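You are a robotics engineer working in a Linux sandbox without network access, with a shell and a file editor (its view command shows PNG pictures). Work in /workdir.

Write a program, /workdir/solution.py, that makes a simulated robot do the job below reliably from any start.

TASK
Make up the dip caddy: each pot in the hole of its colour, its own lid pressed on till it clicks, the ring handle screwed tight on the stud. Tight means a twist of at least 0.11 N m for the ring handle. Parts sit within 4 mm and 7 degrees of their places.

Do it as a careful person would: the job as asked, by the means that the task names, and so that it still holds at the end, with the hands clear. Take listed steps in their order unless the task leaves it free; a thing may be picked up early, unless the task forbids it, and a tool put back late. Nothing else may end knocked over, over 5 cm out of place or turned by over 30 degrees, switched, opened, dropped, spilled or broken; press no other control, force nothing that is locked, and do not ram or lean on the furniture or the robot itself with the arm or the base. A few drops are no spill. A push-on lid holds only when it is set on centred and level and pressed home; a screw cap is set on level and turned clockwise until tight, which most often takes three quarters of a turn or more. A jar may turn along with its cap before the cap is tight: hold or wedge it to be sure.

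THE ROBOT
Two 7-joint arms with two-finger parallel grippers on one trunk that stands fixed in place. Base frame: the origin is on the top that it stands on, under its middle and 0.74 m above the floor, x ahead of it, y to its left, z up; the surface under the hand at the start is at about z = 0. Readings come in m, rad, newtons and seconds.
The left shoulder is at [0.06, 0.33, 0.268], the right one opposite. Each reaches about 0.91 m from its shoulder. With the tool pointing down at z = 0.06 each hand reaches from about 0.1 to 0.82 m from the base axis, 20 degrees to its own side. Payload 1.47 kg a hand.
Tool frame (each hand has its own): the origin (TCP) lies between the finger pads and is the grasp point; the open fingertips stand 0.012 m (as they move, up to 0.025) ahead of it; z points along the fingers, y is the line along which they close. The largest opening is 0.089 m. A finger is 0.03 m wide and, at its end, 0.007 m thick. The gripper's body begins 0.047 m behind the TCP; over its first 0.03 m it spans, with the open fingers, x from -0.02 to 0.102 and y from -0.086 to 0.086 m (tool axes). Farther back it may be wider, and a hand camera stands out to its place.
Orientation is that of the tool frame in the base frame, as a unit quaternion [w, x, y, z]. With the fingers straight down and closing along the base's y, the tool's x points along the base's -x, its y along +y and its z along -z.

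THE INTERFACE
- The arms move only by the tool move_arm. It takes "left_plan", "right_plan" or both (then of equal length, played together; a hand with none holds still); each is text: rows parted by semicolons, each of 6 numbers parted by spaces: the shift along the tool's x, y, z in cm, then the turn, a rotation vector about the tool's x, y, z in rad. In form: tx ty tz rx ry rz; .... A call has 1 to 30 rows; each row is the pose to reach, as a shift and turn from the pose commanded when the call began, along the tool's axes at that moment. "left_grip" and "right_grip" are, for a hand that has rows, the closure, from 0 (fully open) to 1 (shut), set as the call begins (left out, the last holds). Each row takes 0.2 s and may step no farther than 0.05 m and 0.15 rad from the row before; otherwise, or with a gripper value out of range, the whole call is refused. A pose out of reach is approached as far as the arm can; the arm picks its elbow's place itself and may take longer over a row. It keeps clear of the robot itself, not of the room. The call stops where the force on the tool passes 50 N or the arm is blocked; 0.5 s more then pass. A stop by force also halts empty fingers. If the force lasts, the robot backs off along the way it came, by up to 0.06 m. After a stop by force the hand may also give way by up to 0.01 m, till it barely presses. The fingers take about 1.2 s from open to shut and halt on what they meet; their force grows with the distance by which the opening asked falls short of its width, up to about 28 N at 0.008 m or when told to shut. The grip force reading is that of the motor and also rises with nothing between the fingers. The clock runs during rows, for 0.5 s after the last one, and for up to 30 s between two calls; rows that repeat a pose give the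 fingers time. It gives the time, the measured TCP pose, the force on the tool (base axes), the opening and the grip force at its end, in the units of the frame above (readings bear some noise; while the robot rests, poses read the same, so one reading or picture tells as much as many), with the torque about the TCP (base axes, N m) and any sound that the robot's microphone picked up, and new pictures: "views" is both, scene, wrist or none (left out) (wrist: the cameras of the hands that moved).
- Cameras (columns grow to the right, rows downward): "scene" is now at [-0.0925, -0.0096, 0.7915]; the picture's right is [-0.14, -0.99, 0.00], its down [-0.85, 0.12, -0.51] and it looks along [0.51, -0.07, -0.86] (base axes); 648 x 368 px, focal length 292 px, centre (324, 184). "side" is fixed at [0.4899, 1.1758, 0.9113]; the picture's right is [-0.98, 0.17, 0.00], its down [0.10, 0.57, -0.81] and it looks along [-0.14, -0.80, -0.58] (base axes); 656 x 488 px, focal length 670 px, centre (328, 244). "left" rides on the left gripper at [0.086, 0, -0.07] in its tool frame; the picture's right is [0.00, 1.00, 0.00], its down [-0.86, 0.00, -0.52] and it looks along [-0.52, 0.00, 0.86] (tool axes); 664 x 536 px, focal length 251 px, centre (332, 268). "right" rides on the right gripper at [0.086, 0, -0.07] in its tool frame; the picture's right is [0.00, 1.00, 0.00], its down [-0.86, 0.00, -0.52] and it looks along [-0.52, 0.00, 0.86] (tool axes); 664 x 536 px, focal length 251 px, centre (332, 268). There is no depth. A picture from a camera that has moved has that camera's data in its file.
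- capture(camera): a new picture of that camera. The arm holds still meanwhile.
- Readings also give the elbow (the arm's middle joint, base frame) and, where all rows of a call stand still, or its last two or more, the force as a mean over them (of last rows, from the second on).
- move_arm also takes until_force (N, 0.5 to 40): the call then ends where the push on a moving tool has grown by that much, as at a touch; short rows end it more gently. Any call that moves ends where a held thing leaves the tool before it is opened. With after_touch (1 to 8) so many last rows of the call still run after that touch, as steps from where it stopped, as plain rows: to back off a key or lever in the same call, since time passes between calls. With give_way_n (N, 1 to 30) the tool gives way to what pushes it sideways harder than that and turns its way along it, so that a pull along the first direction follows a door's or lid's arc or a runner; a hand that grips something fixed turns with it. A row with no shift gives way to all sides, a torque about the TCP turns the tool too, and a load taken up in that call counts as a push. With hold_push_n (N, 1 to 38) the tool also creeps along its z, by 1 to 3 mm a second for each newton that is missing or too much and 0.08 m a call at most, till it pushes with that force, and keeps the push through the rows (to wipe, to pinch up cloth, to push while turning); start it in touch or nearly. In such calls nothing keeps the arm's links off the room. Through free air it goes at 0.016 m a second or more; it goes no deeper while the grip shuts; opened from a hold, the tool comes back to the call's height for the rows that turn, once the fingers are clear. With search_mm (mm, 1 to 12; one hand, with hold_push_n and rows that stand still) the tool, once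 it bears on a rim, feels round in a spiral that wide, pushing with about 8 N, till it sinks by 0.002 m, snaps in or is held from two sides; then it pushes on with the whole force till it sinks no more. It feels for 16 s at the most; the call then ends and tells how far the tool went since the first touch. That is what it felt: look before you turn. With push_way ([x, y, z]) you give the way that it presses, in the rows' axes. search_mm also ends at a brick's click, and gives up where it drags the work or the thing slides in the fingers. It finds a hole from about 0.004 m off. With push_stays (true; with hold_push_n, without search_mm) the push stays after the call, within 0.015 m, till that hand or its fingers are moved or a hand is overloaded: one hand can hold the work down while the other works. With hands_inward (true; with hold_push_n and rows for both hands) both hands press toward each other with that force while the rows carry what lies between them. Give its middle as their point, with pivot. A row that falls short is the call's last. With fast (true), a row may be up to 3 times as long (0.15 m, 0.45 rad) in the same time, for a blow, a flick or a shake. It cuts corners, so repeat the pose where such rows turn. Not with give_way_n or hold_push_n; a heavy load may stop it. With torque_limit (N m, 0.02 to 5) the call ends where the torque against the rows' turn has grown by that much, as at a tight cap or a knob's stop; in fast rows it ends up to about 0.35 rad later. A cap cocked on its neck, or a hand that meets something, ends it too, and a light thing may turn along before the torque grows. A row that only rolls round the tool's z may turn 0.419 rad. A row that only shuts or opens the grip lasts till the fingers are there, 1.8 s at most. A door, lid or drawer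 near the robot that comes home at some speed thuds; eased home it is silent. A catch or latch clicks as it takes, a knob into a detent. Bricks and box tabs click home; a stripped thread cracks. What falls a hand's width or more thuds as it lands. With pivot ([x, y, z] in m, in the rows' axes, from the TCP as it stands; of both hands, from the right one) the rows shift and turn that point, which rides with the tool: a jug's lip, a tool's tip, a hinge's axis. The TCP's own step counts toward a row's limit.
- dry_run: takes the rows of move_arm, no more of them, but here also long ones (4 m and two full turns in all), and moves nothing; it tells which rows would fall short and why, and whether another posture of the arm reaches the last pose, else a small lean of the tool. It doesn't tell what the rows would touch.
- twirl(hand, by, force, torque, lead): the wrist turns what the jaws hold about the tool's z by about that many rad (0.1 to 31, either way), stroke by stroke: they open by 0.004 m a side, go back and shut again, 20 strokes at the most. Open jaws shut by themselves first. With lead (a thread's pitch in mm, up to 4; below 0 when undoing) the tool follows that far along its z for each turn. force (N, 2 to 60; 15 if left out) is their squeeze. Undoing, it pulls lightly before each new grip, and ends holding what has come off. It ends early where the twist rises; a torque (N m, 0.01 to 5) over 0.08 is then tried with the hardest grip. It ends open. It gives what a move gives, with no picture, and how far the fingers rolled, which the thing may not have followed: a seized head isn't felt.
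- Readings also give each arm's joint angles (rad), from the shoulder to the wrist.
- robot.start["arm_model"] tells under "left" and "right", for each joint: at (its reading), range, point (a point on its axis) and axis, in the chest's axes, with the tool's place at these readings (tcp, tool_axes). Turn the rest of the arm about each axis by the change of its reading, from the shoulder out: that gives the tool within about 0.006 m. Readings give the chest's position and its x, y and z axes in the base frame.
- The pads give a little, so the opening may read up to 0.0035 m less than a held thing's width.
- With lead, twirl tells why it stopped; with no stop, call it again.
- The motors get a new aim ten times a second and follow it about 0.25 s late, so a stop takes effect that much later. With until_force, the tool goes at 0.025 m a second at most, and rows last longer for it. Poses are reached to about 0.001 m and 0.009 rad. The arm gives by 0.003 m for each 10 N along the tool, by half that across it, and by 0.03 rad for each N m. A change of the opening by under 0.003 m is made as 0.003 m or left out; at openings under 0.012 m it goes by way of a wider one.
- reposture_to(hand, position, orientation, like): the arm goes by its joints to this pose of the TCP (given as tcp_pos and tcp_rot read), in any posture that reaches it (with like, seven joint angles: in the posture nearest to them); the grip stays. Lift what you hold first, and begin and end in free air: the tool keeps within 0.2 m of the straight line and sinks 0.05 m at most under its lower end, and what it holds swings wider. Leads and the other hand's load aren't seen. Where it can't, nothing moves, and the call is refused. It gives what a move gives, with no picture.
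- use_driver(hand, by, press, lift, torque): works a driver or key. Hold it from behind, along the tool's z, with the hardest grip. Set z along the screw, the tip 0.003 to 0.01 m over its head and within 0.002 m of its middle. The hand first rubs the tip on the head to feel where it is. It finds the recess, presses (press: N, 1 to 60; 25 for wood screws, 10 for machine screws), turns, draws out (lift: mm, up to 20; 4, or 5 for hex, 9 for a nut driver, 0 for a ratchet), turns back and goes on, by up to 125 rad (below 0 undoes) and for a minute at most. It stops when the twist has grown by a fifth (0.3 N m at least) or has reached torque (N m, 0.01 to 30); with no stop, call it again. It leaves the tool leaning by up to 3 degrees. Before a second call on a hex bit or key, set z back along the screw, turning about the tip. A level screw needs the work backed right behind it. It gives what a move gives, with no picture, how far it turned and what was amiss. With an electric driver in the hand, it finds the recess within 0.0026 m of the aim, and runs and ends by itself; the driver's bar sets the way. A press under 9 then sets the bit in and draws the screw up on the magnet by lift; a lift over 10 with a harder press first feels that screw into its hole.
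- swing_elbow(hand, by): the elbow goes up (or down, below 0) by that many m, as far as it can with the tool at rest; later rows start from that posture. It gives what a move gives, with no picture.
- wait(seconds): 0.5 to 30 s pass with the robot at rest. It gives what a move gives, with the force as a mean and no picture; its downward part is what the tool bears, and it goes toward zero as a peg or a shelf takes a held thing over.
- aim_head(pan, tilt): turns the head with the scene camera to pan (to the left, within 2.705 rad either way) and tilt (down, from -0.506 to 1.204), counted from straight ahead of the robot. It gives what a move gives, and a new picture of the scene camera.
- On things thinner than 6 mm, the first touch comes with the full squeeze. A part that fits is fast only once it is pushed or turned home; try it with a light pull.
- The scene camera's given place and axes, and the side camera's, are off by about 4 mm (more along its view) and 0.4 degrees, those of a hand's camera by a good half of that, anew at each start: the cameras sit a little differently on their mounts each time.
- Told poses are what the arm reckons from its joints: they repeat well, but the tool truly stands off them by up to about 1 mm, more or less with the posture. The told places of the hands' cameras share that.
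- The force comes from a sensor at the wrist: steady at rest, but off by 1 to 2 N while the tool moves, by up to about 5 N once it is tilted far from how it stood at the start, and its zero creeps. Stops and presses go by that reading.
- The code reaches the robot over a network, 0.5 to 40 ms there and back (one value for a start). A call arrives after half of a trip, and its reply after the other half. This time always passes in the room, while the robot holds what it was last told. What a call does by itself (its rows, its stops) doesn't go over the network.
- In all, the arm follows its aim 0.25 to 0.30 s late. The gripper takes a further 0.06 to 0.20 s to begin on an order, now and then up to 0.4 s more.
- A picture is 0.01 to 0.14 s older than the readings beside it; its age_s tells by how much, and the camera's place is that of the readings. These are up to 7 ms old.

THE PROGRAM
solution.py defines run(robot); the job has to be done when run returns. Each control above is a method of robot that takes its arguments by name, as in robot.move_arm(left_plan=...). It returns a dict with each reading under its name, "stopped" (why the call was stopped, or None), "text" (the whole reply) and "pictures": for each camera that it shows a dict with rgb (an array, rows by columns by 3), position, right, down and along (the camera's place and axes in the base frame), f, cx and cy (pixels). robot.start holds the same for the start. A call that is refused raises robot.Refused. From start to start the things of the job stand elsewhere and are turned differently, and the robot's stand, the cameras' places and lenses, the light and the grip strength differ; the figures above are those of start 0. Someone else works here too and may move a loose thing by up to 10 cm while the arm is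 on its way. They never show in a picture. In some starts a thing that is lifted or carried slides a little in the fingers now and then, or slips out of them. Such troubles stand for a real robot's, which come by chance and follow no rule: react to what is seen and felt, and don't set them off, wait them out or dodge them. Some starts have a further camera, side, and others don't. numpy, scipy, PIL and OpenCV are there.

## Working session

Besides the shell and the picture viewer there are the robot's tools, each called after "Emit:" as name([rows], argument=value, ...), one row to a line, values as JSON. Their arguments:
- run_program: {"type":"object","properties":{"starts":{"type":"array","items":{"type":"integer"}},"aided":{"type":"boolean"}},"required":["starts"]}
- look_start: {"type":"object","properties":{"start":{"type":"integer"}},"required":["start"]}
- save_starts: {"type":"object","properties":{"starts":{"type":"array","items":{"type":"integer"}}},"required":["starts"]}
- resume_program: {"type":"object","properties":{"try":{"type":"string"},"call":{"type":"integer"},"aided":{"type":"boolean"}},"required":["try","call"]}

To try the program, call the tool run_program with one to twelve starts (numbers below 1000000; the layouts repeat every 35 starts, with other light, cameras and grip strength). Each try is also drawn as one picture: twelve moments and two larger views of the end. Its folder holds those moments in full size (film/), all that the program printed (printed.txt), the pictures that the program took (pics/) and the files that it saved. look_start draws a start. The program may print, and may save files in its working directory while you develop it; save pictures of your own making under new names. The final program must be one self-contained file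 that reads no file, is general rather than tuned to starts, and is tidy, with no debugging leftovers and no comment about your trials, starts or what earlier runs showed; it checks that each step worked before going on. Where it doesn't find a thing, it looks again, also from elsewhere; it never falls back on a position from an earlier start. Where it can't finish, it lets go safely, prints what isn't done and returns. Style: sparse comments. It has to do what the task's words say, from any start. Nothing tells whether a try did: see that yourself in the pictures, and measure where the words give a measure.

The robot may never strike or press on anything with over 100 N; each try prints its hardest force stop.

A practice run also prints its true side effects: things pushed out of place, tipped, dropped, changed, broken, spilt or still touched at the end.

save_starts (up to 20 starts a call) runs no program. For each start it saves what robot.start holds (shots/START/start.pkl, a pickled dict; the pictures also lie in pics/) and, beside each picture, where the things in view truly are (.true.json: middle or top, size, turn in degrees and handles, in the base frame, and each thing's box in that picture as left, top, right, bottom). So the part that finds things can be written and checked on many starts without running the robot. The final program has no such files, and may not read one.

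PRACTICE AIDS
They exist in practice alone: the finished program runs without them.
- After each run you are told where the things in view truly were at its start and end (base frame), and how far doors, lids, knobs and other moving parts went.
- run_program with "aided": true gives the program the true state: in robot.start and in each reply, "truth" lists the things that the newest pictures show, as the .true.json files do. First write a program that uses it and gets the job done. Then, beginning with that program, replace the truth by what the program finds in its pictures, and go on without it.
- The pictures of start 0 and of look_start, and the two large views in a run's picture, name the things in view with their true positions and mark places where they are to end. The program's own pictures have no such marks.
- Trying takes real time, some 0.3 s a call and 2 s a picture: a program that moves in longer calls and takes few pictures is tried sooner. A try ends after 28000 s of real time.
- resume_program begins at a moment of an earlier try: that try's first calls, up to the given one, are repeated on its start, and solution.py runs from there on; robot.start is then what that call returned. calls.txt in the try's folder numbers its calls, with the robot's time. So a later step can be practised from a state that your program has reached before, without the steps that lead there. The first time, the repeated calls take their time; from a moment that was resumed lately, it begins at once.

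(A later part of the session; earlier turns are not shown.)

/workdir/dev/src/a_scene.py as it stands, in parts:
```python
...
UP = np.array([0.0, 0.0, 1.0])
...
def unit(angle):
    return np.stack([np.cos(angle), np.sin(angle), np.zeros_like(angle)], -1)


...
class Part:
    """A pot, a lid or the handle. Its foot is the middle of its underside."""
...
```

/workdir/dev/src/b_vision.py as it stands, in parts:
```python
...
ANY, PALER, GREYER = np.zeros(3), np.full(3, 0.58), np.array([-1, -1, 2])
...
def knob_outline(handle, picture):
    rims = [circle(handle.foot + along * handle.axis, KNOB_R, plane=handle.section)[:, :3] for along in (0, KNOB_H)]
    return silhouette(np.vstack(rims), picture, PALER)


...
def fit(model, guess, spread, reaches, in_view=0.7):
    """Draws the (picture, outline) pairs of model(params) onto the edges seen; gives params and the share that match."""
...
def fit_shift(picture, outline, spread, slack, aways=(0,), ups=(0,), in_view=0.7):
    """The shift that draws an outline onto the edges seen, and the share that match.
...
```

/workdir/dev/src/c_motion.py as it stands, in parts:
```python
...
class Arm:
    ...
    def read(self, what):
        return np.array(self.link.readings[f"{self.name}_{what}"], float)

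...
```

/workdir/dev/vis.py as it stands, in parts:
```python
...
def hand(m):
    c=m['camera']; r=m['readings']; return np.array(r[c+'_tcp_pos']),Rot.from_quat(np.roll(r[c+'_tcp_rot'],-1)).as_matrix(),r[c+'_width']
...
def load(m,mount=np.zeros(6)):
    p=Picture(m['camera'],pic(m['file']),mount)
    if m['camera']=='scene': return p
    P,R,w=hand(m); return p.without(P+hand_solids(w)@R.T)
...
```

View /workdir/dev/m.jpg

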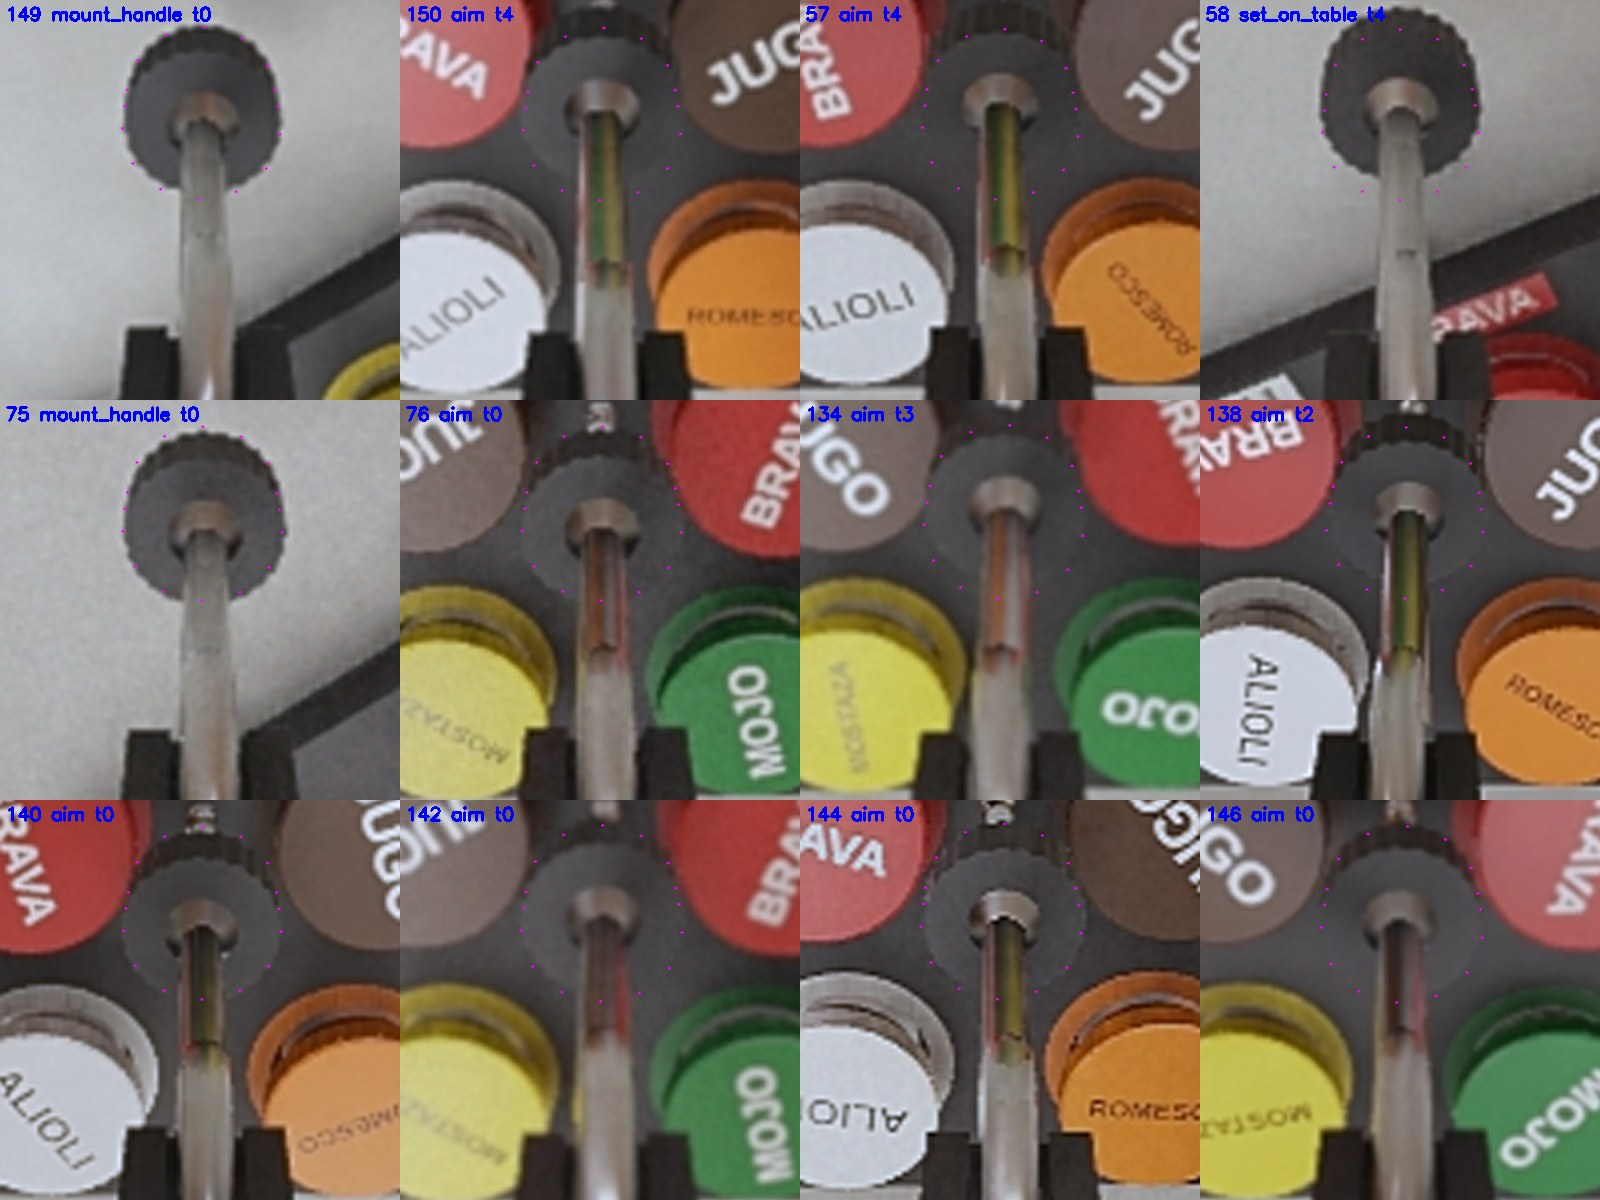

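```bash
cd /workdir && cat > /tmp/h2.py <<'E'
exec(open('/workdir/dev/vis.py').read())
C=pickle.load(open('/workdir/dev/heldh.pkl','rb'))
P=[load(c['m'],c['mount']) for c in C]
def tf(c):
    Pp,R,w=hand(c['m']); cen=np.array(c['t']['centre']); f=cen-.063*UP
    if c['t']['tilt']>1: f=f+R[:,0]*.063*np.sin(np.radians(c['t']['tilt']))*np.sign(c['e'][0]+.0002)
    return f
def boss(f,eye,r,z,half=2.1,n=16):
    b=np.arctan2(*(eye-f)[1::-1]); a=b+np.linspace(-half,half,n)
    return np.c_[f+z*UP+r*unit(a),unit(a+np.pi/2),np.tile(-PALER,(n,1))]
good=[i for i,c in enumerate(C) if c['t']['tilt']<1][::2]
for sgn in(1,):
    q,m=fit(lambda t:[(P[i],boss(tf(C[i]),P[i].eye,*t)) for i in good],np.array([.0065,.0165]),np.array([.002,.002]),(4,3,2,2)); print(q,m)
steps=.003*np.arange(-3,4); rng=np.random.default_rng(0)
R=[]
for i,(c,p) in enumerate(zip(C,P)):
    f=tf(c); Pp,Rm,w=hand(c['m']); nom=f+Rm[:,0]*rng.uniform(-.008,.008)+Rm[:,1]*rng.normal(0,.0005)
    s,m=fit_shift(p,boss(nom,p.eye,*q),(.002,.001,.0003),.002,steps,(0,),.7)
    s2,m2=fit_shift(p,knob_outline(Part('handle',foot=nom),p),(.002,.001,.0003),.002,steps,(0,),.4)
    e=(nom+s-f)@Rm*1e3; e2=(nom+s2-f)@Rm*1e3
    R.append(np.r_[c['tag']=='aim',e[:2],m,e2[:2],m2])
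    if np.hypot(*e[:2])>2 or m<.6: print(i,c['tag'],c['t']['tilt'],e.round(1),round(m,2),e2.round(1),round(m2,2))
R=np.array(R)
for a in(0,1): r=R[R[:,0]==a]; print(a,len(r),np.median(r,0).round(2),r.std(0).round(2),r.min(0).round(2))
E
python3 /tmp/h2.py; grep -v "^      " runs/034_start134/log.txt | grep -B14 -A8 "orange lid does not" | cut -c1-140;  grep -v "^      " runs/034_start133/log.txt | grep -B4 -A4 "WARN" | cut -c1-140
```

```text
[0.00591035 0.01044614] 0.6252648413690044
9 aim 0 [-4.4 -0.  -0. ] 0.79 [ 7.2  0.2 -0. ] 0.4
10 aim 0 [-4.2  0.7 -0. ] 0.71 [ 0.7  0.4 -0. ] 0.31
15 mount_handle 0 [ 0.  -0.1 -0. ] 0.56 [0.5 0.6 0. ] 0.93
18 aim 0 [-5.1  1.3 -0. ] 0.82 [ 2.4  0.5 -0. ] 0.23
34 aim 0 [-3.4 -1.   0. ] 0.75 [ 1.  -1.1  0. ] 0.31
38 aim 1 [-0.7 -0.2  0. ] 0.59 [ 2.3 -1.  -0. ] 0.34
47 _look2 1 [ 0.2 -0.1  0. ] 0.52 [ 0.7 -0.   0. ] 0.9
48 _look2 1 [-4.2  0.3 -0. ] 0.72 [0.3 0.  0. ] 0.29
52 aim 0 [-4.1  0.3  0. ] 0.78 [ 4.4 -0.9 -0. ] 0.37
54 aim 0 [-3.9 -0.4  0. ] 0.68 [ 1.2  0.9 -0. ] 0.32
62 aim 0 [-4.6 -0.8  0. ] 0.68 [ 0.5 -0.6 -0. ] 0.44
67 mount_handle 0 [-3.9 -0.4 -0. ] 0.74 [ 0.3 -0.4  0. ] 0.82
68 aim 0 [-4.4 -0.3 -0. ] 0.76 [-0.  -0.1 -0. ] 0.4
70 aim 0 [-0.6  0.4 -0. ] 0.56 [-0.1 -0.2 -0. ] 0.32
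76 aim 0 [-10.2  -0.1  -0. ] 0.65 [1.  0.3 0. ] 0.37
93 mount_handle 1 [-3.2 -0.   0. ] 0.73 [-0.3 -0.1 -0. ] 0.85
98 aim 1 [-4.8 -0.6 -0. ] 0.59 [-1.2  0.1 -0. ] 0.29
100 aim 0 [-4.2  0.2 -0. ] 0.75 [ 0.5 -0.6 -0. ] 0.38
105 mount_handle 1 [-4.6 -0.3  0. ] 0.67 [-0.5 -0.4 -0. ] 0.92
107 mount_handle 0 [-4.  0. -0.] 0.75 [ 0.5 -0.1  0. ] 0.89
118 aim 0 [-3.9 -0.   0. ] 0.76 [-0.2 -0.  -0. ] 0.36
120 aim 0 [-4.1 -0.1  0. ] 0.67 [-0.2 -0.5  0. ] 0.32
122 aim 0 [-0.4 -0.7  0. ] 0.59 [ 7.4  0.5 -0. ] 0.33
136 aim 0 [-5.  -0.2  0. ] 0.75 [-0.1 -0.1  0. ] 0.38
143 mount_handle 0 [-4.5  0.3  0. ] 0.78 [0.4 0.2 0. ] 0.9
144 aim 0 [-4.2  0.1  0. ] 0.7 [ 7.3 -1.3  0. ] 0.41
0 80 [0.   0.12 0.02 0.76 0.52 0.02 0.85] [0.   1.29 0.54 0.07 0.67 0.64 0.12] [ 0.   -4.63 -1.39  0.52 -0.94 -1.89  0.29]
1 73 [ 1.   -0.22 -0.06  0.76  0.99 -0.11  0.38] [0.   2.06 0.46 0.07 3.2  0.63 0.07] [  1.   -10.25  -1.02   0.56  -1.18  -1.28   0.23]
460 took the green lid right r 0.16 twist -4 pitch -12 w 0.0557 dry 79 real 584
   load the green lid moved [-0.   0.4  0.2] err [ 0.1 -0.1 -0.2] tilt 0
   caddy [ 0.1 -0.4 -1. ] err [-0.3  0.3]
   470 lid down -0.0006 F [-0.1 -0.2  0.5] M [ 0.01 -0.01  0.  ]
   caddy [ 0.2 -0.3 -0.4] err [-0.2  0.4]
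   find the green lid True [0.1964 0.051  0.041 ] moved [-0.5  0.1 -0. ] err [ 0.4  0.  -0. ] tilt 0
   478 press touch 0.0000 F [-0.7 -0.3  0.8] M [ 0.02 -0.11  0.  ]
   481 pressed -0.0015 F [-0.6 -3.2 15.6] M [-0.14  0.04  0.  ]
   find the orange lid True [ 0.3912 -0.3384  0.    ] moved [ 0.1 -1.3  0. ] err [ 0.2 -0.4  0. ] tilt 0
496 took the orange lid right r 0.33 twist 1 pitch 0 w 0.0552 dry 83 real 629
   load the orange lid moved [ 0.1 -1.3 -0.6] err [ 0.4 -0.2  0.7] tilt 1
   WARN caddy gone?
   caddy [ 0.2 -0.3 -0.4] err [-0.2  0.4]
   526 lid down -0.0060 F [ 0.3 -0.1 -0.3] M [0.01 0.02 0.  ]
TROUBLE 527 s: the orange lid does not go into its place
   load the orange lid moved [ 0.5  0.5 -5.9] err [ 0.8 -0.3  0. ] tilt 0
   find the orange lid True [ 0.2798  0.1724 -0.    ] moved [ 0.   0.1 -0. ] err [-0.2  0.4 -0. ] tilt 0
562 took the orange lid left r 0.27 twist 6 pitch 0 w 0.0552 dry 90 real 706
   load the orange lid moved [ 0.1  0.7 -0.5] err [-0.2  0.4  0.2] tilt 0
   caddy [-0.3  0.2 -0.7] err [-0.6  0.9]
   570 lid down 0.0001 F [-0.2 -0.2  0.7] M [ 0.01 -0.04  0.01]
   caddy [-0.2  0.2 -0.2] err [-0.5  0.9]
   find the orange lid True [ 0.2864 -0.1054  0.041 ] moved [-0.3 -0.3  0. ] err [0.4 0.6 0. ] tilt 0
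398 took the brown lid left r 0.46 twist -7 pitch 0 w 0.0554 dry 94 real 531
   load the brown lid moved [ 1.4 -0.5 -1.2] err [ 0.4 -1.   1. ] tilt 1
   caddy [ 0.6 -1.  -1.8] err [-0.6  0.3]
   406 lid down 0.0011 F [ 0.  -0.8  0.8] M [ 0.14 -0.01 -0.01]
   WARN caddy gone?
   caddy [ 0.6 -1.  -1.8] err [-0.6  0.3]
   find the brown lid True [0.2453 0.1506 0.041 ] moved [0.1 1.6 0. ] err [-0.7  0.6  0. ] tilt 0
   428 press touch 0.0003 F [-0.4 -1.   0.9] M [ 0.16 -0.01 -0.03]
   430 pressed -0.0014 F [-3.4  2.3 19.9] M [ 0.33  0.18 -0.02]
```

```bash
cd /workdir && wc -l dev/src/*.py && cat dev/src/d_job.py
```

```text
  195 dev/src/a_scene.py
  588 dev/src/b_vision.py
  339 dev/src/c_motion.py
  517 dev/src/d_job.py
   60 dev/src/x_truth.py
   51 dev/src/y_debug.py
   88 dev/src/z_log.py
 1838 total


# Openings of the fingers, m: before the grip, on the thing, and as asked for in the grip.
OPENINGS = {"pot": (0.063, 0.048, 0.0445), "lid": (0.070, 0.055, 0.048),
            "shaft": (0.046, 0.008, 0.0), "ring": (0.04, 0.006, 0.0)}
# How much too high a part may come to rest and still be in its seat.
SEATED = {"pot": 0.005, "lid": 0.0028, "handle": 0.004}
PRESS_OPENING, PRESS_LIMIT = 0.016, 42.0
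THREAD_PITCH, THREAD_ANGLE, TIGHT, RING_FREE = 0.00125, 6 * np.pi, 0.25, 0.066


@dataclass
class Grasp:
    arm: Arm
    state: np.ndarray
    put_pitch: float
    hold: str


class Job:
    def __init__(self, robot):
        self.link = Link(robot)
        self.scene = Scene()
        self.arms = [Arm(name, self.link, self.scene) for name in SHOULDERS]
        self.eyes = Eyes(self.link, self.scene)
        self.viewpoints = itertools.cycle([(0.27, 0.0, 0.0), (0.42, 0.4, 0.4), (0.34, -0.25, -0.4)])
        self.worker, self.screwed = None, 0.0

    # Looking

    def use(self, arm):
        self.worker = arm
        for other in self.arms:
            if other is not arm:
                other.park()

    def survey(self):
        """Pictures of the whole table from both hands and the head, each time from other places."""
        reach, turn, pan = next(self.viewpoints)
        pictures = []
        for arm in self.arms:
            self.use(arm)
            for bearing in (-0.9, 0.0, 0.9, 1.8):
                if arm.go(arm.from_polar([reach, arm.side * (bearing + turn), 0.36, 0, 0.2])):
                    pictures.append(self.eyes.look(arm))
            arm.park()
        return pictures + [self.eyes.look_down(pan)]

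    def view_caddy(self, arm):
        """Close pictures of the caddy from three sides."""
        self.use(arm)
        pictures = []
        for twist, height in ((-1.6, 0.15), (0.0, 0.11), (1.6, 0.17), (-0.8, 0.22), (0.8, 0.22)):
            heading = arm.bearing(self.scene.caddy) + arm.side * twist
            polar = arm.to_polar(np.r_[self.scene.caddy[:2] - 0.04 * unit(heading)[:2], height, heading, 0])
            polar[0] = np.clip(polar[0], 0.26, 0.62)
            goal = arm.from_polar(polar)
            if len(pictures) < 3 and arm.clearance(goal) > 0.015 and arm.go(goal):
                pictures.append(self.eyes.look(arm))
        return pictures

    def get_bearings(self):
        """Finds the caddy, sets the cameras right by it, and then finds the parts."""
        for arm in self.arms:
            arm.slide(raised(arm.state, max(0.33 - arm.position[2], 0)))
        pictures = self.survey()
        self.eyes.locate_caddy(pictures)
        self.eyes.locate_leaflet(pictures)
        for arm in self.arms[::-1]:
            pictures = self.view_caddy(arm) + pictures
            self.eyes.calibrate(arm.name, pictures)
        with contextlib.suppress(Trouble):
            self.eyes.calibrate("scene", pictures)
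        self.eyes.locate_leaflet(pictures)
        self.eyes.read_collars(pictures)
        self.eyes.take_stock(pictures)

    def watch_caddy(self, arm):
        """A close picture over the caddy. If the caddy seems gone, the arm makes way for the head to seek it."""
        picture, here = self.eyes.look(arm), arm.state
        if not self.eyes.check_caddy(picture):
            arm.park()
            if self.eyes.follow_caddy(self.eyes.look_down(0.0)) or not arm.go(here):
                raise Moved("the caddy is not where it was")
        return picture

    def search(self, part):
        if part.foot is None:
            pictures = self.survey()
            self.eyes.follow_caddy(pictures[-1])
            self.eyes.take_stock(pictures)
        if part.foot is None:
            raise Trouble(f"{part} is nowhere to be seen")

    # Choosing how to take and put things

    def grasps(self, part, stand_up=False):
        if part.kind != "handle":
            point = part.foot + UP * (0.022 if part.kind == "pot" else 0.0015)
            return [Grasp(arm, pinch_state(point, OPENINGS[part.kind][1], heading, pitch), pitch, part.kind)
                    for arm in self.arms for heading in arm.headings(point) for pitch in PITCHES]
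        if not part.lying:
            return [Grasp(arm, np.r_[part.foot + HANDLE_H * UP, heading, 0], 0.0, "ring")
                    for arm in self.arms for heading in arm.headings(part.foot, 180, part.yaw)]
        point = part.foot + 0.049 * part.axis - 0.0075 * UP
        if stand_up:
            return [Grasp(arm, pinch_state(point, 0.008, heading, pitch), pitch - np.pi / 2 - HANDLE_DROOP, "shaft")
                    for arm in self.arms for heading in arm.headings(point, 360, part.yaw + np.pi)
                    for pitch in np.radians([48, 55])]
        return [Grasp(arm, pinch_state(point, 0.008, heading, pitch), pitch, "shaft")
                for arm in self.arms for heading in arm.headings(point, 180, part.yaw) for pitch in PITCHES]

    @staticmethod
    def rated(arm, state, margin, **hand):
        """The cost of a state: awkward for the arm, leaning or close to other things."""
        strain = arm.strain(state) + arm.strain(raised(state, HOVER))
        if np.isinf(strain):
            return np.inf
        room = arm.clearance([state, raised(state, HOVER / 2), raised(state, HOVER)], **hand)
        return strain / 2 + 60 * max(0.012 - room, 0) if room >= margin else np.inf

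    def puts(self, arm, part, targets, in_tool, pitch, spin, width):
        """States that set a held part on one of the targets (foot, yaw or None), each with its cost."""
        options = []
        for rank, (target, yaw) in enumerate(targets):
            step = 20 if yaw is None else 360 if part.lying else 180
            for heading in arm.headings(target, step, (yaw or 0) + spin):
                state = state_for(target, in_tool, heading, pitch)
                cost = self.rated(arm, state, 0.001, width=width, skip=(part, self.scene.pots.get(part.colour)),
                                  load=np.zeros((0, 4)))
                if np.isfinite(cost):
                    options.append((cost + 0.1 * rank, state, target))
        return sorted(options, key=lambda option: option[0])

    def free_spots(self, near, goal, room):
        """Bare places on the table, handy for the arm that works best at goal and close to near."""
        worker = min(self.arms, key=lambda arm: arm.strain(np.r_[goal[:2], 0.1, arm.bearing(goal), 0]))
        grid = np.mgrid[0.12:0.6:0.02, -0.5:0.51:0.02].reshape(2, -1).T + (0, self.scene.caddy[1])
        spots = np.c_[grid, np.zeros(len(grid))]
        gap = np.minimum(self.scene.gap(spots - UP), self.scene.furniture_gap(spots) - 0.02)
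        reaches = np.array([np.hypot(*(grid - shoulder[:2]).T) for shoulder in (*SHOULDERS.values(), np.zeros(2))])
        reach = np.hypot(*(grid - worker.shoulder[:2]).T)
        cost = (np.hypot(*(grid - near[:2]).T) + np.hypot(*(grid - goal[:2]).T)
                + 10 * (np.maximum(room - gap, 0) + np.maximum(0.27 - reaches.min(0), 0) + np.maximum(reach - 0.52, 0)))
        chosen = []
        for index in np.argsort(cost):
            if gap[index] > room - 0.025 and 0.22 < reach[index] < 0.64 and len(chosen) < 8 \
                    and all(np.linalg.norm(spots[index] - other) > 0.08 for other in chosen):
                chosen.append(spots[index])
        return chosen

    # Taking and putting

    def pick(self, part, targets, stand_up=False):
        """Takes a part in a way that lets it be put on one of the targets; gives the arm, or None."""
        options, put_costs = [], {}
        for grasp in self.grasps(part, stand_up):
            arm, width = grasp.arm, OPENINGS[grasp.hold][0]
            cost = self.rated(arm, grasp.state, 0.003, width=width, skip=(part,))
            cost += 2.5 * max(abs(grasp.state[4]), abs(grasp.put_pitch))
            spin = np.pi * (part.lying and np.cos(grasp.state[3] - part.yaw) < 0)
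            key = arm, grasp.state[4], spin
            if np.isfinite(cost) and key not in put_costs:
                in_tool = (part.foot - grasp.state[:3]) @ frame(grasp.state)
                put_costs[key] = self.puts(arm, part, targets, in_tool, grasp.put_pitch, spin, width)
            if np.isfinite(cost) and put_costs[key]:
                options.append((cost + put_costs[key][0][0] + 0.15 * arm.parked, grasp, put_costs[key]))
        options.sort(key=lambda option: option[0])
        for arm in dict.fromkeys(grasp.arm for _, grasp, _ in options):
            self.use(arm)
            for _, grasp, puts in [option for option in options if option[1].arm is arm][:60]:
                if self.approach(part, grasp, puts):
                    self.grab(part, grasp)
                    return arm
        return None

    def approach(self, part, grasp, puts):
        """Goes over a grasp, provided that the part can be carried from there to one of the puts."""
        arm, opening = grasp.arm, OPENINGS[grasp.hold][0]
        puts = [put for _, put, _ in puts if tuple(np.round(put, 3)) not in arm.hopeless]
        hover, spheres = raised(grasp.state, HOVER), part.spheres()
        down = between(hover, grasp.state, 0.01)
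        path = arm.plan(hover, then=[down], width=opening) if puts else None
        if path is None:
            return False
        load = np.c_[(spheres[:, :3] - grasp.state[:3]) @ frame(grasp.state), spheres[:, 3]]
        if all(arm.plan(self.over(put), then=[between(self.over(put), put, 0.01)], start=hover,
                        after=[path, down, hover[None]], width=opening, skip=(part,), load=load) is None
               for put in puts[:10:2]):
            return False
        if abs(arm.width - opening) > 0.003:
            arm.grip(opening)
        return arm.go(hover, path=path)

    def grab(self, part, grasp):
        """Looks at the part from above the grasp, goes down, shuts the fingers and lifts it."""
        arm, (_, size, squeeze) = grasp.arm, OPENINGS[grasp.hold]
        before, yaw = part.foot, part.yaw
        if not self.eyes.find(part, self.eyes.look(arm)):
            arm.failures.append(grasp.state)
            raise Moved(f"{part} is not below the hand")
        spin = wrap(part.yaw - yaw)
        if np.linalg.norm(part.foot - before) > 0.01 or abs(spin) > 0.3:
            raise Moved(f"{part} is not where it was")
        state = np.r_[part.foot[:2] + turned(grasp.state[:2] - before[:2], spin),
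                      grasp.state[2] + part.foot[2] - before[2], grasp.state[3] + spin, grasp.state[4]]
        fits = arm.clearance(state, skip=(part,)) > 0.0015 and not (arm.lower(state, 4.0) and arm.misses(state, 0.002))
        if not fits or abs(arm.grip(squeeze) - size) > 0.0025:
            arm.failures.append(state)
            arm.grip(OPENINGS[grasp.hold][0])
            raise Moved(f"the fingers did not {'shut on' if fits else 'get round'} {part}")
        arm.take(part, grasp.put_pitch)
        arm.slide(raised(state, HOVER))

    @staticmethod
    def over(put):
        return raised(put, 0.05)

    def carry(self, arm, targets):
        """Brings the load over one of the targets, and tells which."""
        part = arm.load
        puts = self.puts(arm, part, targets, arm.load_foot, arm.load_pitch, arm.load_spin, arm.width + 0.014)
        puts.sort(key=lambda put: put[0] + 0.1 * abs(arm.to_polar(put[1])[3] - arm.to_polar(arm.state)[3]))
        for _, put, target in puts[:40]:
            if arm.go(self.over(put), then=[between(self.over(put), put, 0.01)]):
                return target
        raise Trouble(f"no way to carry {part} to its place")

    def settle(self, arm, target, through=None):
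        """Sets the load into its seat at target(); where it lands too high, tries again a little to the side."""
        self.carry(arm, [(target(), through and through())])
        self.watch_caddy(arm)
        part, state = arm.load, state_for(target(), arm.load_foot, arm.state[3], arm.load_pitch)
        if part.kind == "handle":
            self.pass_lids(arm, state)
        for hop in (*np.zeros((2, 3)), *0.0028 * unit(state[3] + np.radians([0, 180, 60, 240, 120, 300]))):
            touched = arm.lower(shifted(state, hop - 0.006 * UP), 3.0, gently=0.027)
            self.trace(f"{part.kind} down", arm, arm.position[2] - state[2])
            if not touched:
                break
            if arm.position[2] < state[2] + SEATED[part.kind]:
                return
            arm.slide(raised(arm.state, 0.004))
            if part.kind == "pot":
                self.eyes.look(arm)
                if not arm.load_seen:
                    break
                state = state_for(target(), arm.load_foot, *state[3:])
        arm.slide(self.over(state))
        raise Trouble(f"{part} does not go into its place")

    @staticmethod
    def pass_lids(arm, seat):
        """The knob barely fits between the middle lids, so it goes down beside the stud and then slides over it."""
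        over = raised(seat, STUD_TOP - KNOB_RESTING + 0.0045)
        for entry in (shifted(over, side * 0.022 * unit(seat[3])) for side in (1, -1)):
            down = between(arm.state, entry, 0.01)
            if not arm.rehearse(down) and not arm.lower(entry, 3.0):
                arm.follow(between(arm.state, over, 0.002))
                return

    def let_go(self, arm, opening, rise=HOVER):
        part = arm.load
        part.foot = arm.position + arm.axes @ arm.load_foot
        arm.forget_load()
        arm.grip(opening)
        arm.slide(raised(arm.state, rise))

    def set_on_table(self, arm, targets):
        part = arm.load
        spot = self.carry(arm, targets)
        self.eyes.look(arm)
        heading = arm.state[3]
        state = state_for(spot, arm.load_foot, heading, arm.load_pitch)
        if not arm.lower(raised(state, -0.012), 2.5) or arm.position[2] > state[2] + 0.014:
            raise Trouble(f"{part} did not come down on the table")
        if part.kind != "handle":
            self.let_go(arm, arm.width + 0.014)
        elif part.lying:
            part.yaw = heading - arm.load_spin
            self.let_go(arm, 0.03)
        else:
            part.yaw = heading + np.pi / 2
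            self.let_go(arm, 0.075, 0.11)
        part.foot[2] = spot[2]

    def fetch(self, part, target, through=None):
        """Takes a part for a place on the caddy, by way of the table where no arm can do it at once."""
        for _ in range(8):
            try:
                self.withdraw()
                self.search(part)
                if part.lying:
                    self.stand_up(part)
                    continue
                # What comes off the caddy may be askew, and is levelled on the table first.
                arm = not self.scene.on_caddy(part.foot) and self.pick(part, [(target(), through and through())])
                if arm:
                    return arm
                spots = [(spot, None) for spot in self.free_spots(part.foot, target(), 0.075)]
                arm = self.pick(part, spots)
                if arm is None:
                    raise Trouble(f"no hand can take {part}")
                self.set_on_table(arm, spots)
            except (Moved, Blocked) as trouble:
                self.note(trouble)
        raise Trouble(f"{part} could not be taken")

    def stand_up(self, handle):
        """Stands the lying handle on its knob, after laying it somewhere better if need be."""
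        spots = self.free_spots(handle.foot, self.scene.caddy, 0.08)
        targets = [(spot, None) for spot in spots]
        arm = self.pick(handle, targets, stand_up=True)
        if arm:
            handle.lying = False
            return self.set_on_table(arm, targets)
        options = []
        for spot, yaw in itertools.product(self.free_spots(handle.foot, self.scene.caddy, 0.09), np.radians(range(0, 360, 30))):
            laid = Part("handle", foot=spot - 0.06 * unit(yaw) + KNOB_R * UP, yaw=yaw, lying=True)
            cost = min(self.rated(grasp.arm, grasp.state, 0.012, width=0.03, skip=(handle,))
                       for grasp in self.grasps(laid, stand_up=True))
            if np.isfinite(cost):
                options.append((cost + np.linalg.norm(spot - handle.foot), laid.foot, yaw))
        targets = [option[1:] for option in sorted(options, key=lambda option: option[0])[:12]]
        arm = self.pick(handle, targets)
        if arm is None:
            raise Trouble(f"no hand can take {handle}")
        self.set_on_table(arm, targets)

    # The three kinds of step

    def seat_pot(self, pot):
        def target():
            # The middle pots go a little outward, to leave the knob room between their lids.
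            local = self.scene.holes[pot.colour]
            return to_world(self.scene.caddy, local * (1.025 if local[1] == 0 else 1), HOLE_FLOOR)

        self.search(pot)
        if self.scene.in_place(pot):
            pot.done = True
            return
        arm = self.fetch(pot, target)
        self.settle(arm, target)
        self.let_go(arm, 0.06, 0.05)
        pot.foot[2] = HOLE_FLOOR
        pot.done = self.eyes.find(pot, self.watch_caddy(arm)) and self.scene.in_place(pot)
        if not pot.done:
            raise Trouble(f"{pot} does not sit in its hole")

    def close_pot(self, lid):
        pot = self.scene.pots[lid.colour]

        def target():
            return np.r_[pot.foot[:2], LID_RESTING]

        heard = len(self.link.sounds)
        arm = self.fetch(lid, target)
        self.settle(arm, target)
        self.let_go(arm, 0.068, 0.04)
        lid.foot[2] = LID_RESTING
        self.press(lid, heard)

    def press(self, lid, heard):
        top = lid.foot + LID_H * UP
        options = []
        for arm in self.arms:
            for heading, pitch in itertools.product(arm.headings(top, through=arm.state[3]), PITCHES[:5]):
                state = pinch_state(top, PRESS_OPENING, heading, pitch)
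                cost = self.rated(arm, state, 0.003, width=PRESS_OPENING, skip=(lid, self.scene.pots[lid.colour]))
                options.append((cost + 3 * abs(pitch) + 0.5 * arm.parked + 0.3 * min(abs(heading - arm.state[3]), 1),
                                arm, state))
        for cost, arm, state in sorted(options, key=lambda option: option[0])[:40]:
            self.use(arm)
            above = raised(state, 0.035)
            if np.isfinite(cost) and arm.go(above, then=[between(above, raised(state, -0.004), 0.01)]):
                break
        else:
            raise Trouble(f"no hand can press {lid}")
        if not (self.eyes.find(lid, self.watch_caddy(arm)) and self.scene.in_place(lid)):
            raise Trouble(f"{lid} is not on its pot")
        arm.grip(PRESS_OPENING)
        state = pinch_state(np.r_[lid.foot[:2], LID_RESTING + LID_H], PRESS_OPENING, *state[3:])
        rest = arm.read("force")
        arm.lower(raised(state, -0.006), 4.0)
        self.trace("press touch", arm, arm.position[2] - state[2])
        if arm.position[2] > state[2] + SEATED["lid"]:
            raise Trouble(f"{lid} lies askew on its pot")
        pushed = np.zeros(3)
        for _ in range(16):
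            force = arm.read("force") - rest
            if self.snapped(heard) or force[2] > PRESS_LIMIT - 3:
                break
            step = np.r_[0.00015 * force[:2], -min(0.0025, (PRESS_LIMIT - force[2]) * 0.0004)]
            pushed += step
            if arm.nudge(step):
                pushed[:] = 0
                break
        self.trace("pressed", arm, arm.position[2] - state[2])
        lid.done = self.snapped(heard)
        lid.foot[2] = LID_HOME if lid.done else LID_RESTING
        arm.nudge(0.001 * UP - pushed)
        arm.slide(raised(state, 0.035))
        if not lid.done:
            raise Trouble(f"{lid} did not click")

    def snapped(self, since):
        return any("snap" in sound or "click" in sound for sound in self.link.sounds[since:])

    def mount_handle(self, handle):
        def target():
            return np.r_[self.scene.caddy[:2], KNOB_RESTING]

        def lengthwise():
            return self.scene.caddy[2] + np.pi / 2

        if self.scene.in_place(handle):
            arm = self.worker
            if not any(arm.go(raised(grasp.state, HOVER)) for grasp in self.grasps(handle) if grasp.arm is arm):
                raise Trouble(f"no way back to {handle}")
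        else:
            arm = self.fetch(handle, target, lengthwise)
            self.eyes.look(arm)
            self.settle(arm, target, lengthwise)
            arm.forget_load()
            handle.foot, handle.yaw, self.screwed = target(), arm.state[3], 0.0
        try:
            self.screw(arm, handle)
        finally:
            arm.grip(RING_FREE)
            arm.slide(raised(arm.state, 0.05))

    def screw(self, arm, handle):
        if not any(self.half_turn(arm, handle, 1) for _ in range(9)):
            self.screwed = min(self.screwed, THREAD_ANGLE)
            raise Trouble(f"{handle} turns without getting tight")
        if self.screwed < THREAD_ANGLE / 2:
            for _ in range(int(self.screwed / np.pi) + 2):
                self.half_turn(arm, handle, -1)
            self.screwed = 0.0
            raise Trouble(f"{handle} jammed on the thread and was undone")
        for _ in range(40):
            arm.twist(0.012, rest=1)
            handle.yaw = arm.state[3]
            self.trace("tighten", arm, arm.read("moment")[2])
            if arm.read("moment")[2] > TIGHT:
                handle.done = True
                return
        raise Trouble(f"{handle} does not get tight")

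    def half_turn(self, arm, handle, way):
        """Takes the ring anew, centred over the stud, and turns it clockwise (way 1) or back; tells if it resisted."""
        top = handle.foot + UP * (HANDLE_H - THREAD_PITCH * np.clip(self.screwed, 0, THREAD_ANGLE) / (2 * np.pi))
        end = arm.bearing(top) - way * np.pi / 2
        start = end + way * ((way * (handle.yaw - end) - 0.4) % np.pi + 0.4)
        arm.grip(RING_FREE)
        arm.slide(np.r_[top, arm.state[3], 0])
        arm.twist(arm.state[3] - start, step=0.35)
        arm.slide(np.r_[top, start, 0])
        if abs(arm.grip(0) - OPENINGS["ring"][1]) > 0.0025:
            handle.foot = None if self.screwed < 1 else handle.foot
            raise Moved(f"the fingers did not shut on {handle}")
        stopped = arm.twist(start - end, hold_push_n=4, torque_limit=0.12 if way > 0 else 2 * TIGHT)
        handle.yaw = arm.state[3]
        self.screwed += start - handle.yaw
        self.trace(f"stroke {self.screwed:.2f} {stopped}", arm, arm.position[2] - top[2])
        if stopped and "torque" not in stopped:
            raise Blocked(f"the {arm.name} hand could not turn: {stopped}")
        return bool(stopped)

    # The whole job

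    def note(self, trouble):
        print(f"{self.link.readings['clock']:.0f} s: {trouble}")

    def trace(self, *what):
        pass

    def withdraw(self, afresh=False):
        """Sets down what a hand still holds and lifts the hands clear."""
        for arm in sorted(self.arms, key=lambda arm: arm.parked):
            if arm.load is not None:
                self.set_on_table(arm, [(spot, None) for spot in self.free_spots(arm.position, self.scene.caddy, 0.06)])
            if arm.position[2] < 0.085:
                arm.slide(raised(arm.state, 0.1 - arm.position[2]))
            if afresh or arm.read("joint angles")[5] < 0:
                arm.reset()

    def attempt(self, step, *parts):
        """Tries a step twice at most, and tells whether it worked."""
        for again in (False, True):
            try:
                self.withdraw(afresh=again)
                step(*parts)
                return True
            except Trouble as trouble:
                self.note(trouble)
        return False

    def work_through(self, step, parts):
        for part in parts * 3:
            if not part.done:
                self.attempt(step, part)

    def run(self):
        scene = self.scene
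        if self.attempt(self.get_bearings) or self.attempt(self.get_bearings):
            self.work_through(self.seat_pot, list(scene.pots.values()))
            self.work_through(self.close_pot, [scene.lids[pot.colour] for pot in scene.pots.values() if pot.done])
            self.work_through(self.mount_handle, [scene.handle])
        for arm in self.arms:
            self.attempt(arm.park)
        left = [str(part) for part in scene.parts if not part.done]
        print("Not done: " + ", ".join(left) if left else "The caddy is made up.")


def run(robot):
    Job(robot).run()
```

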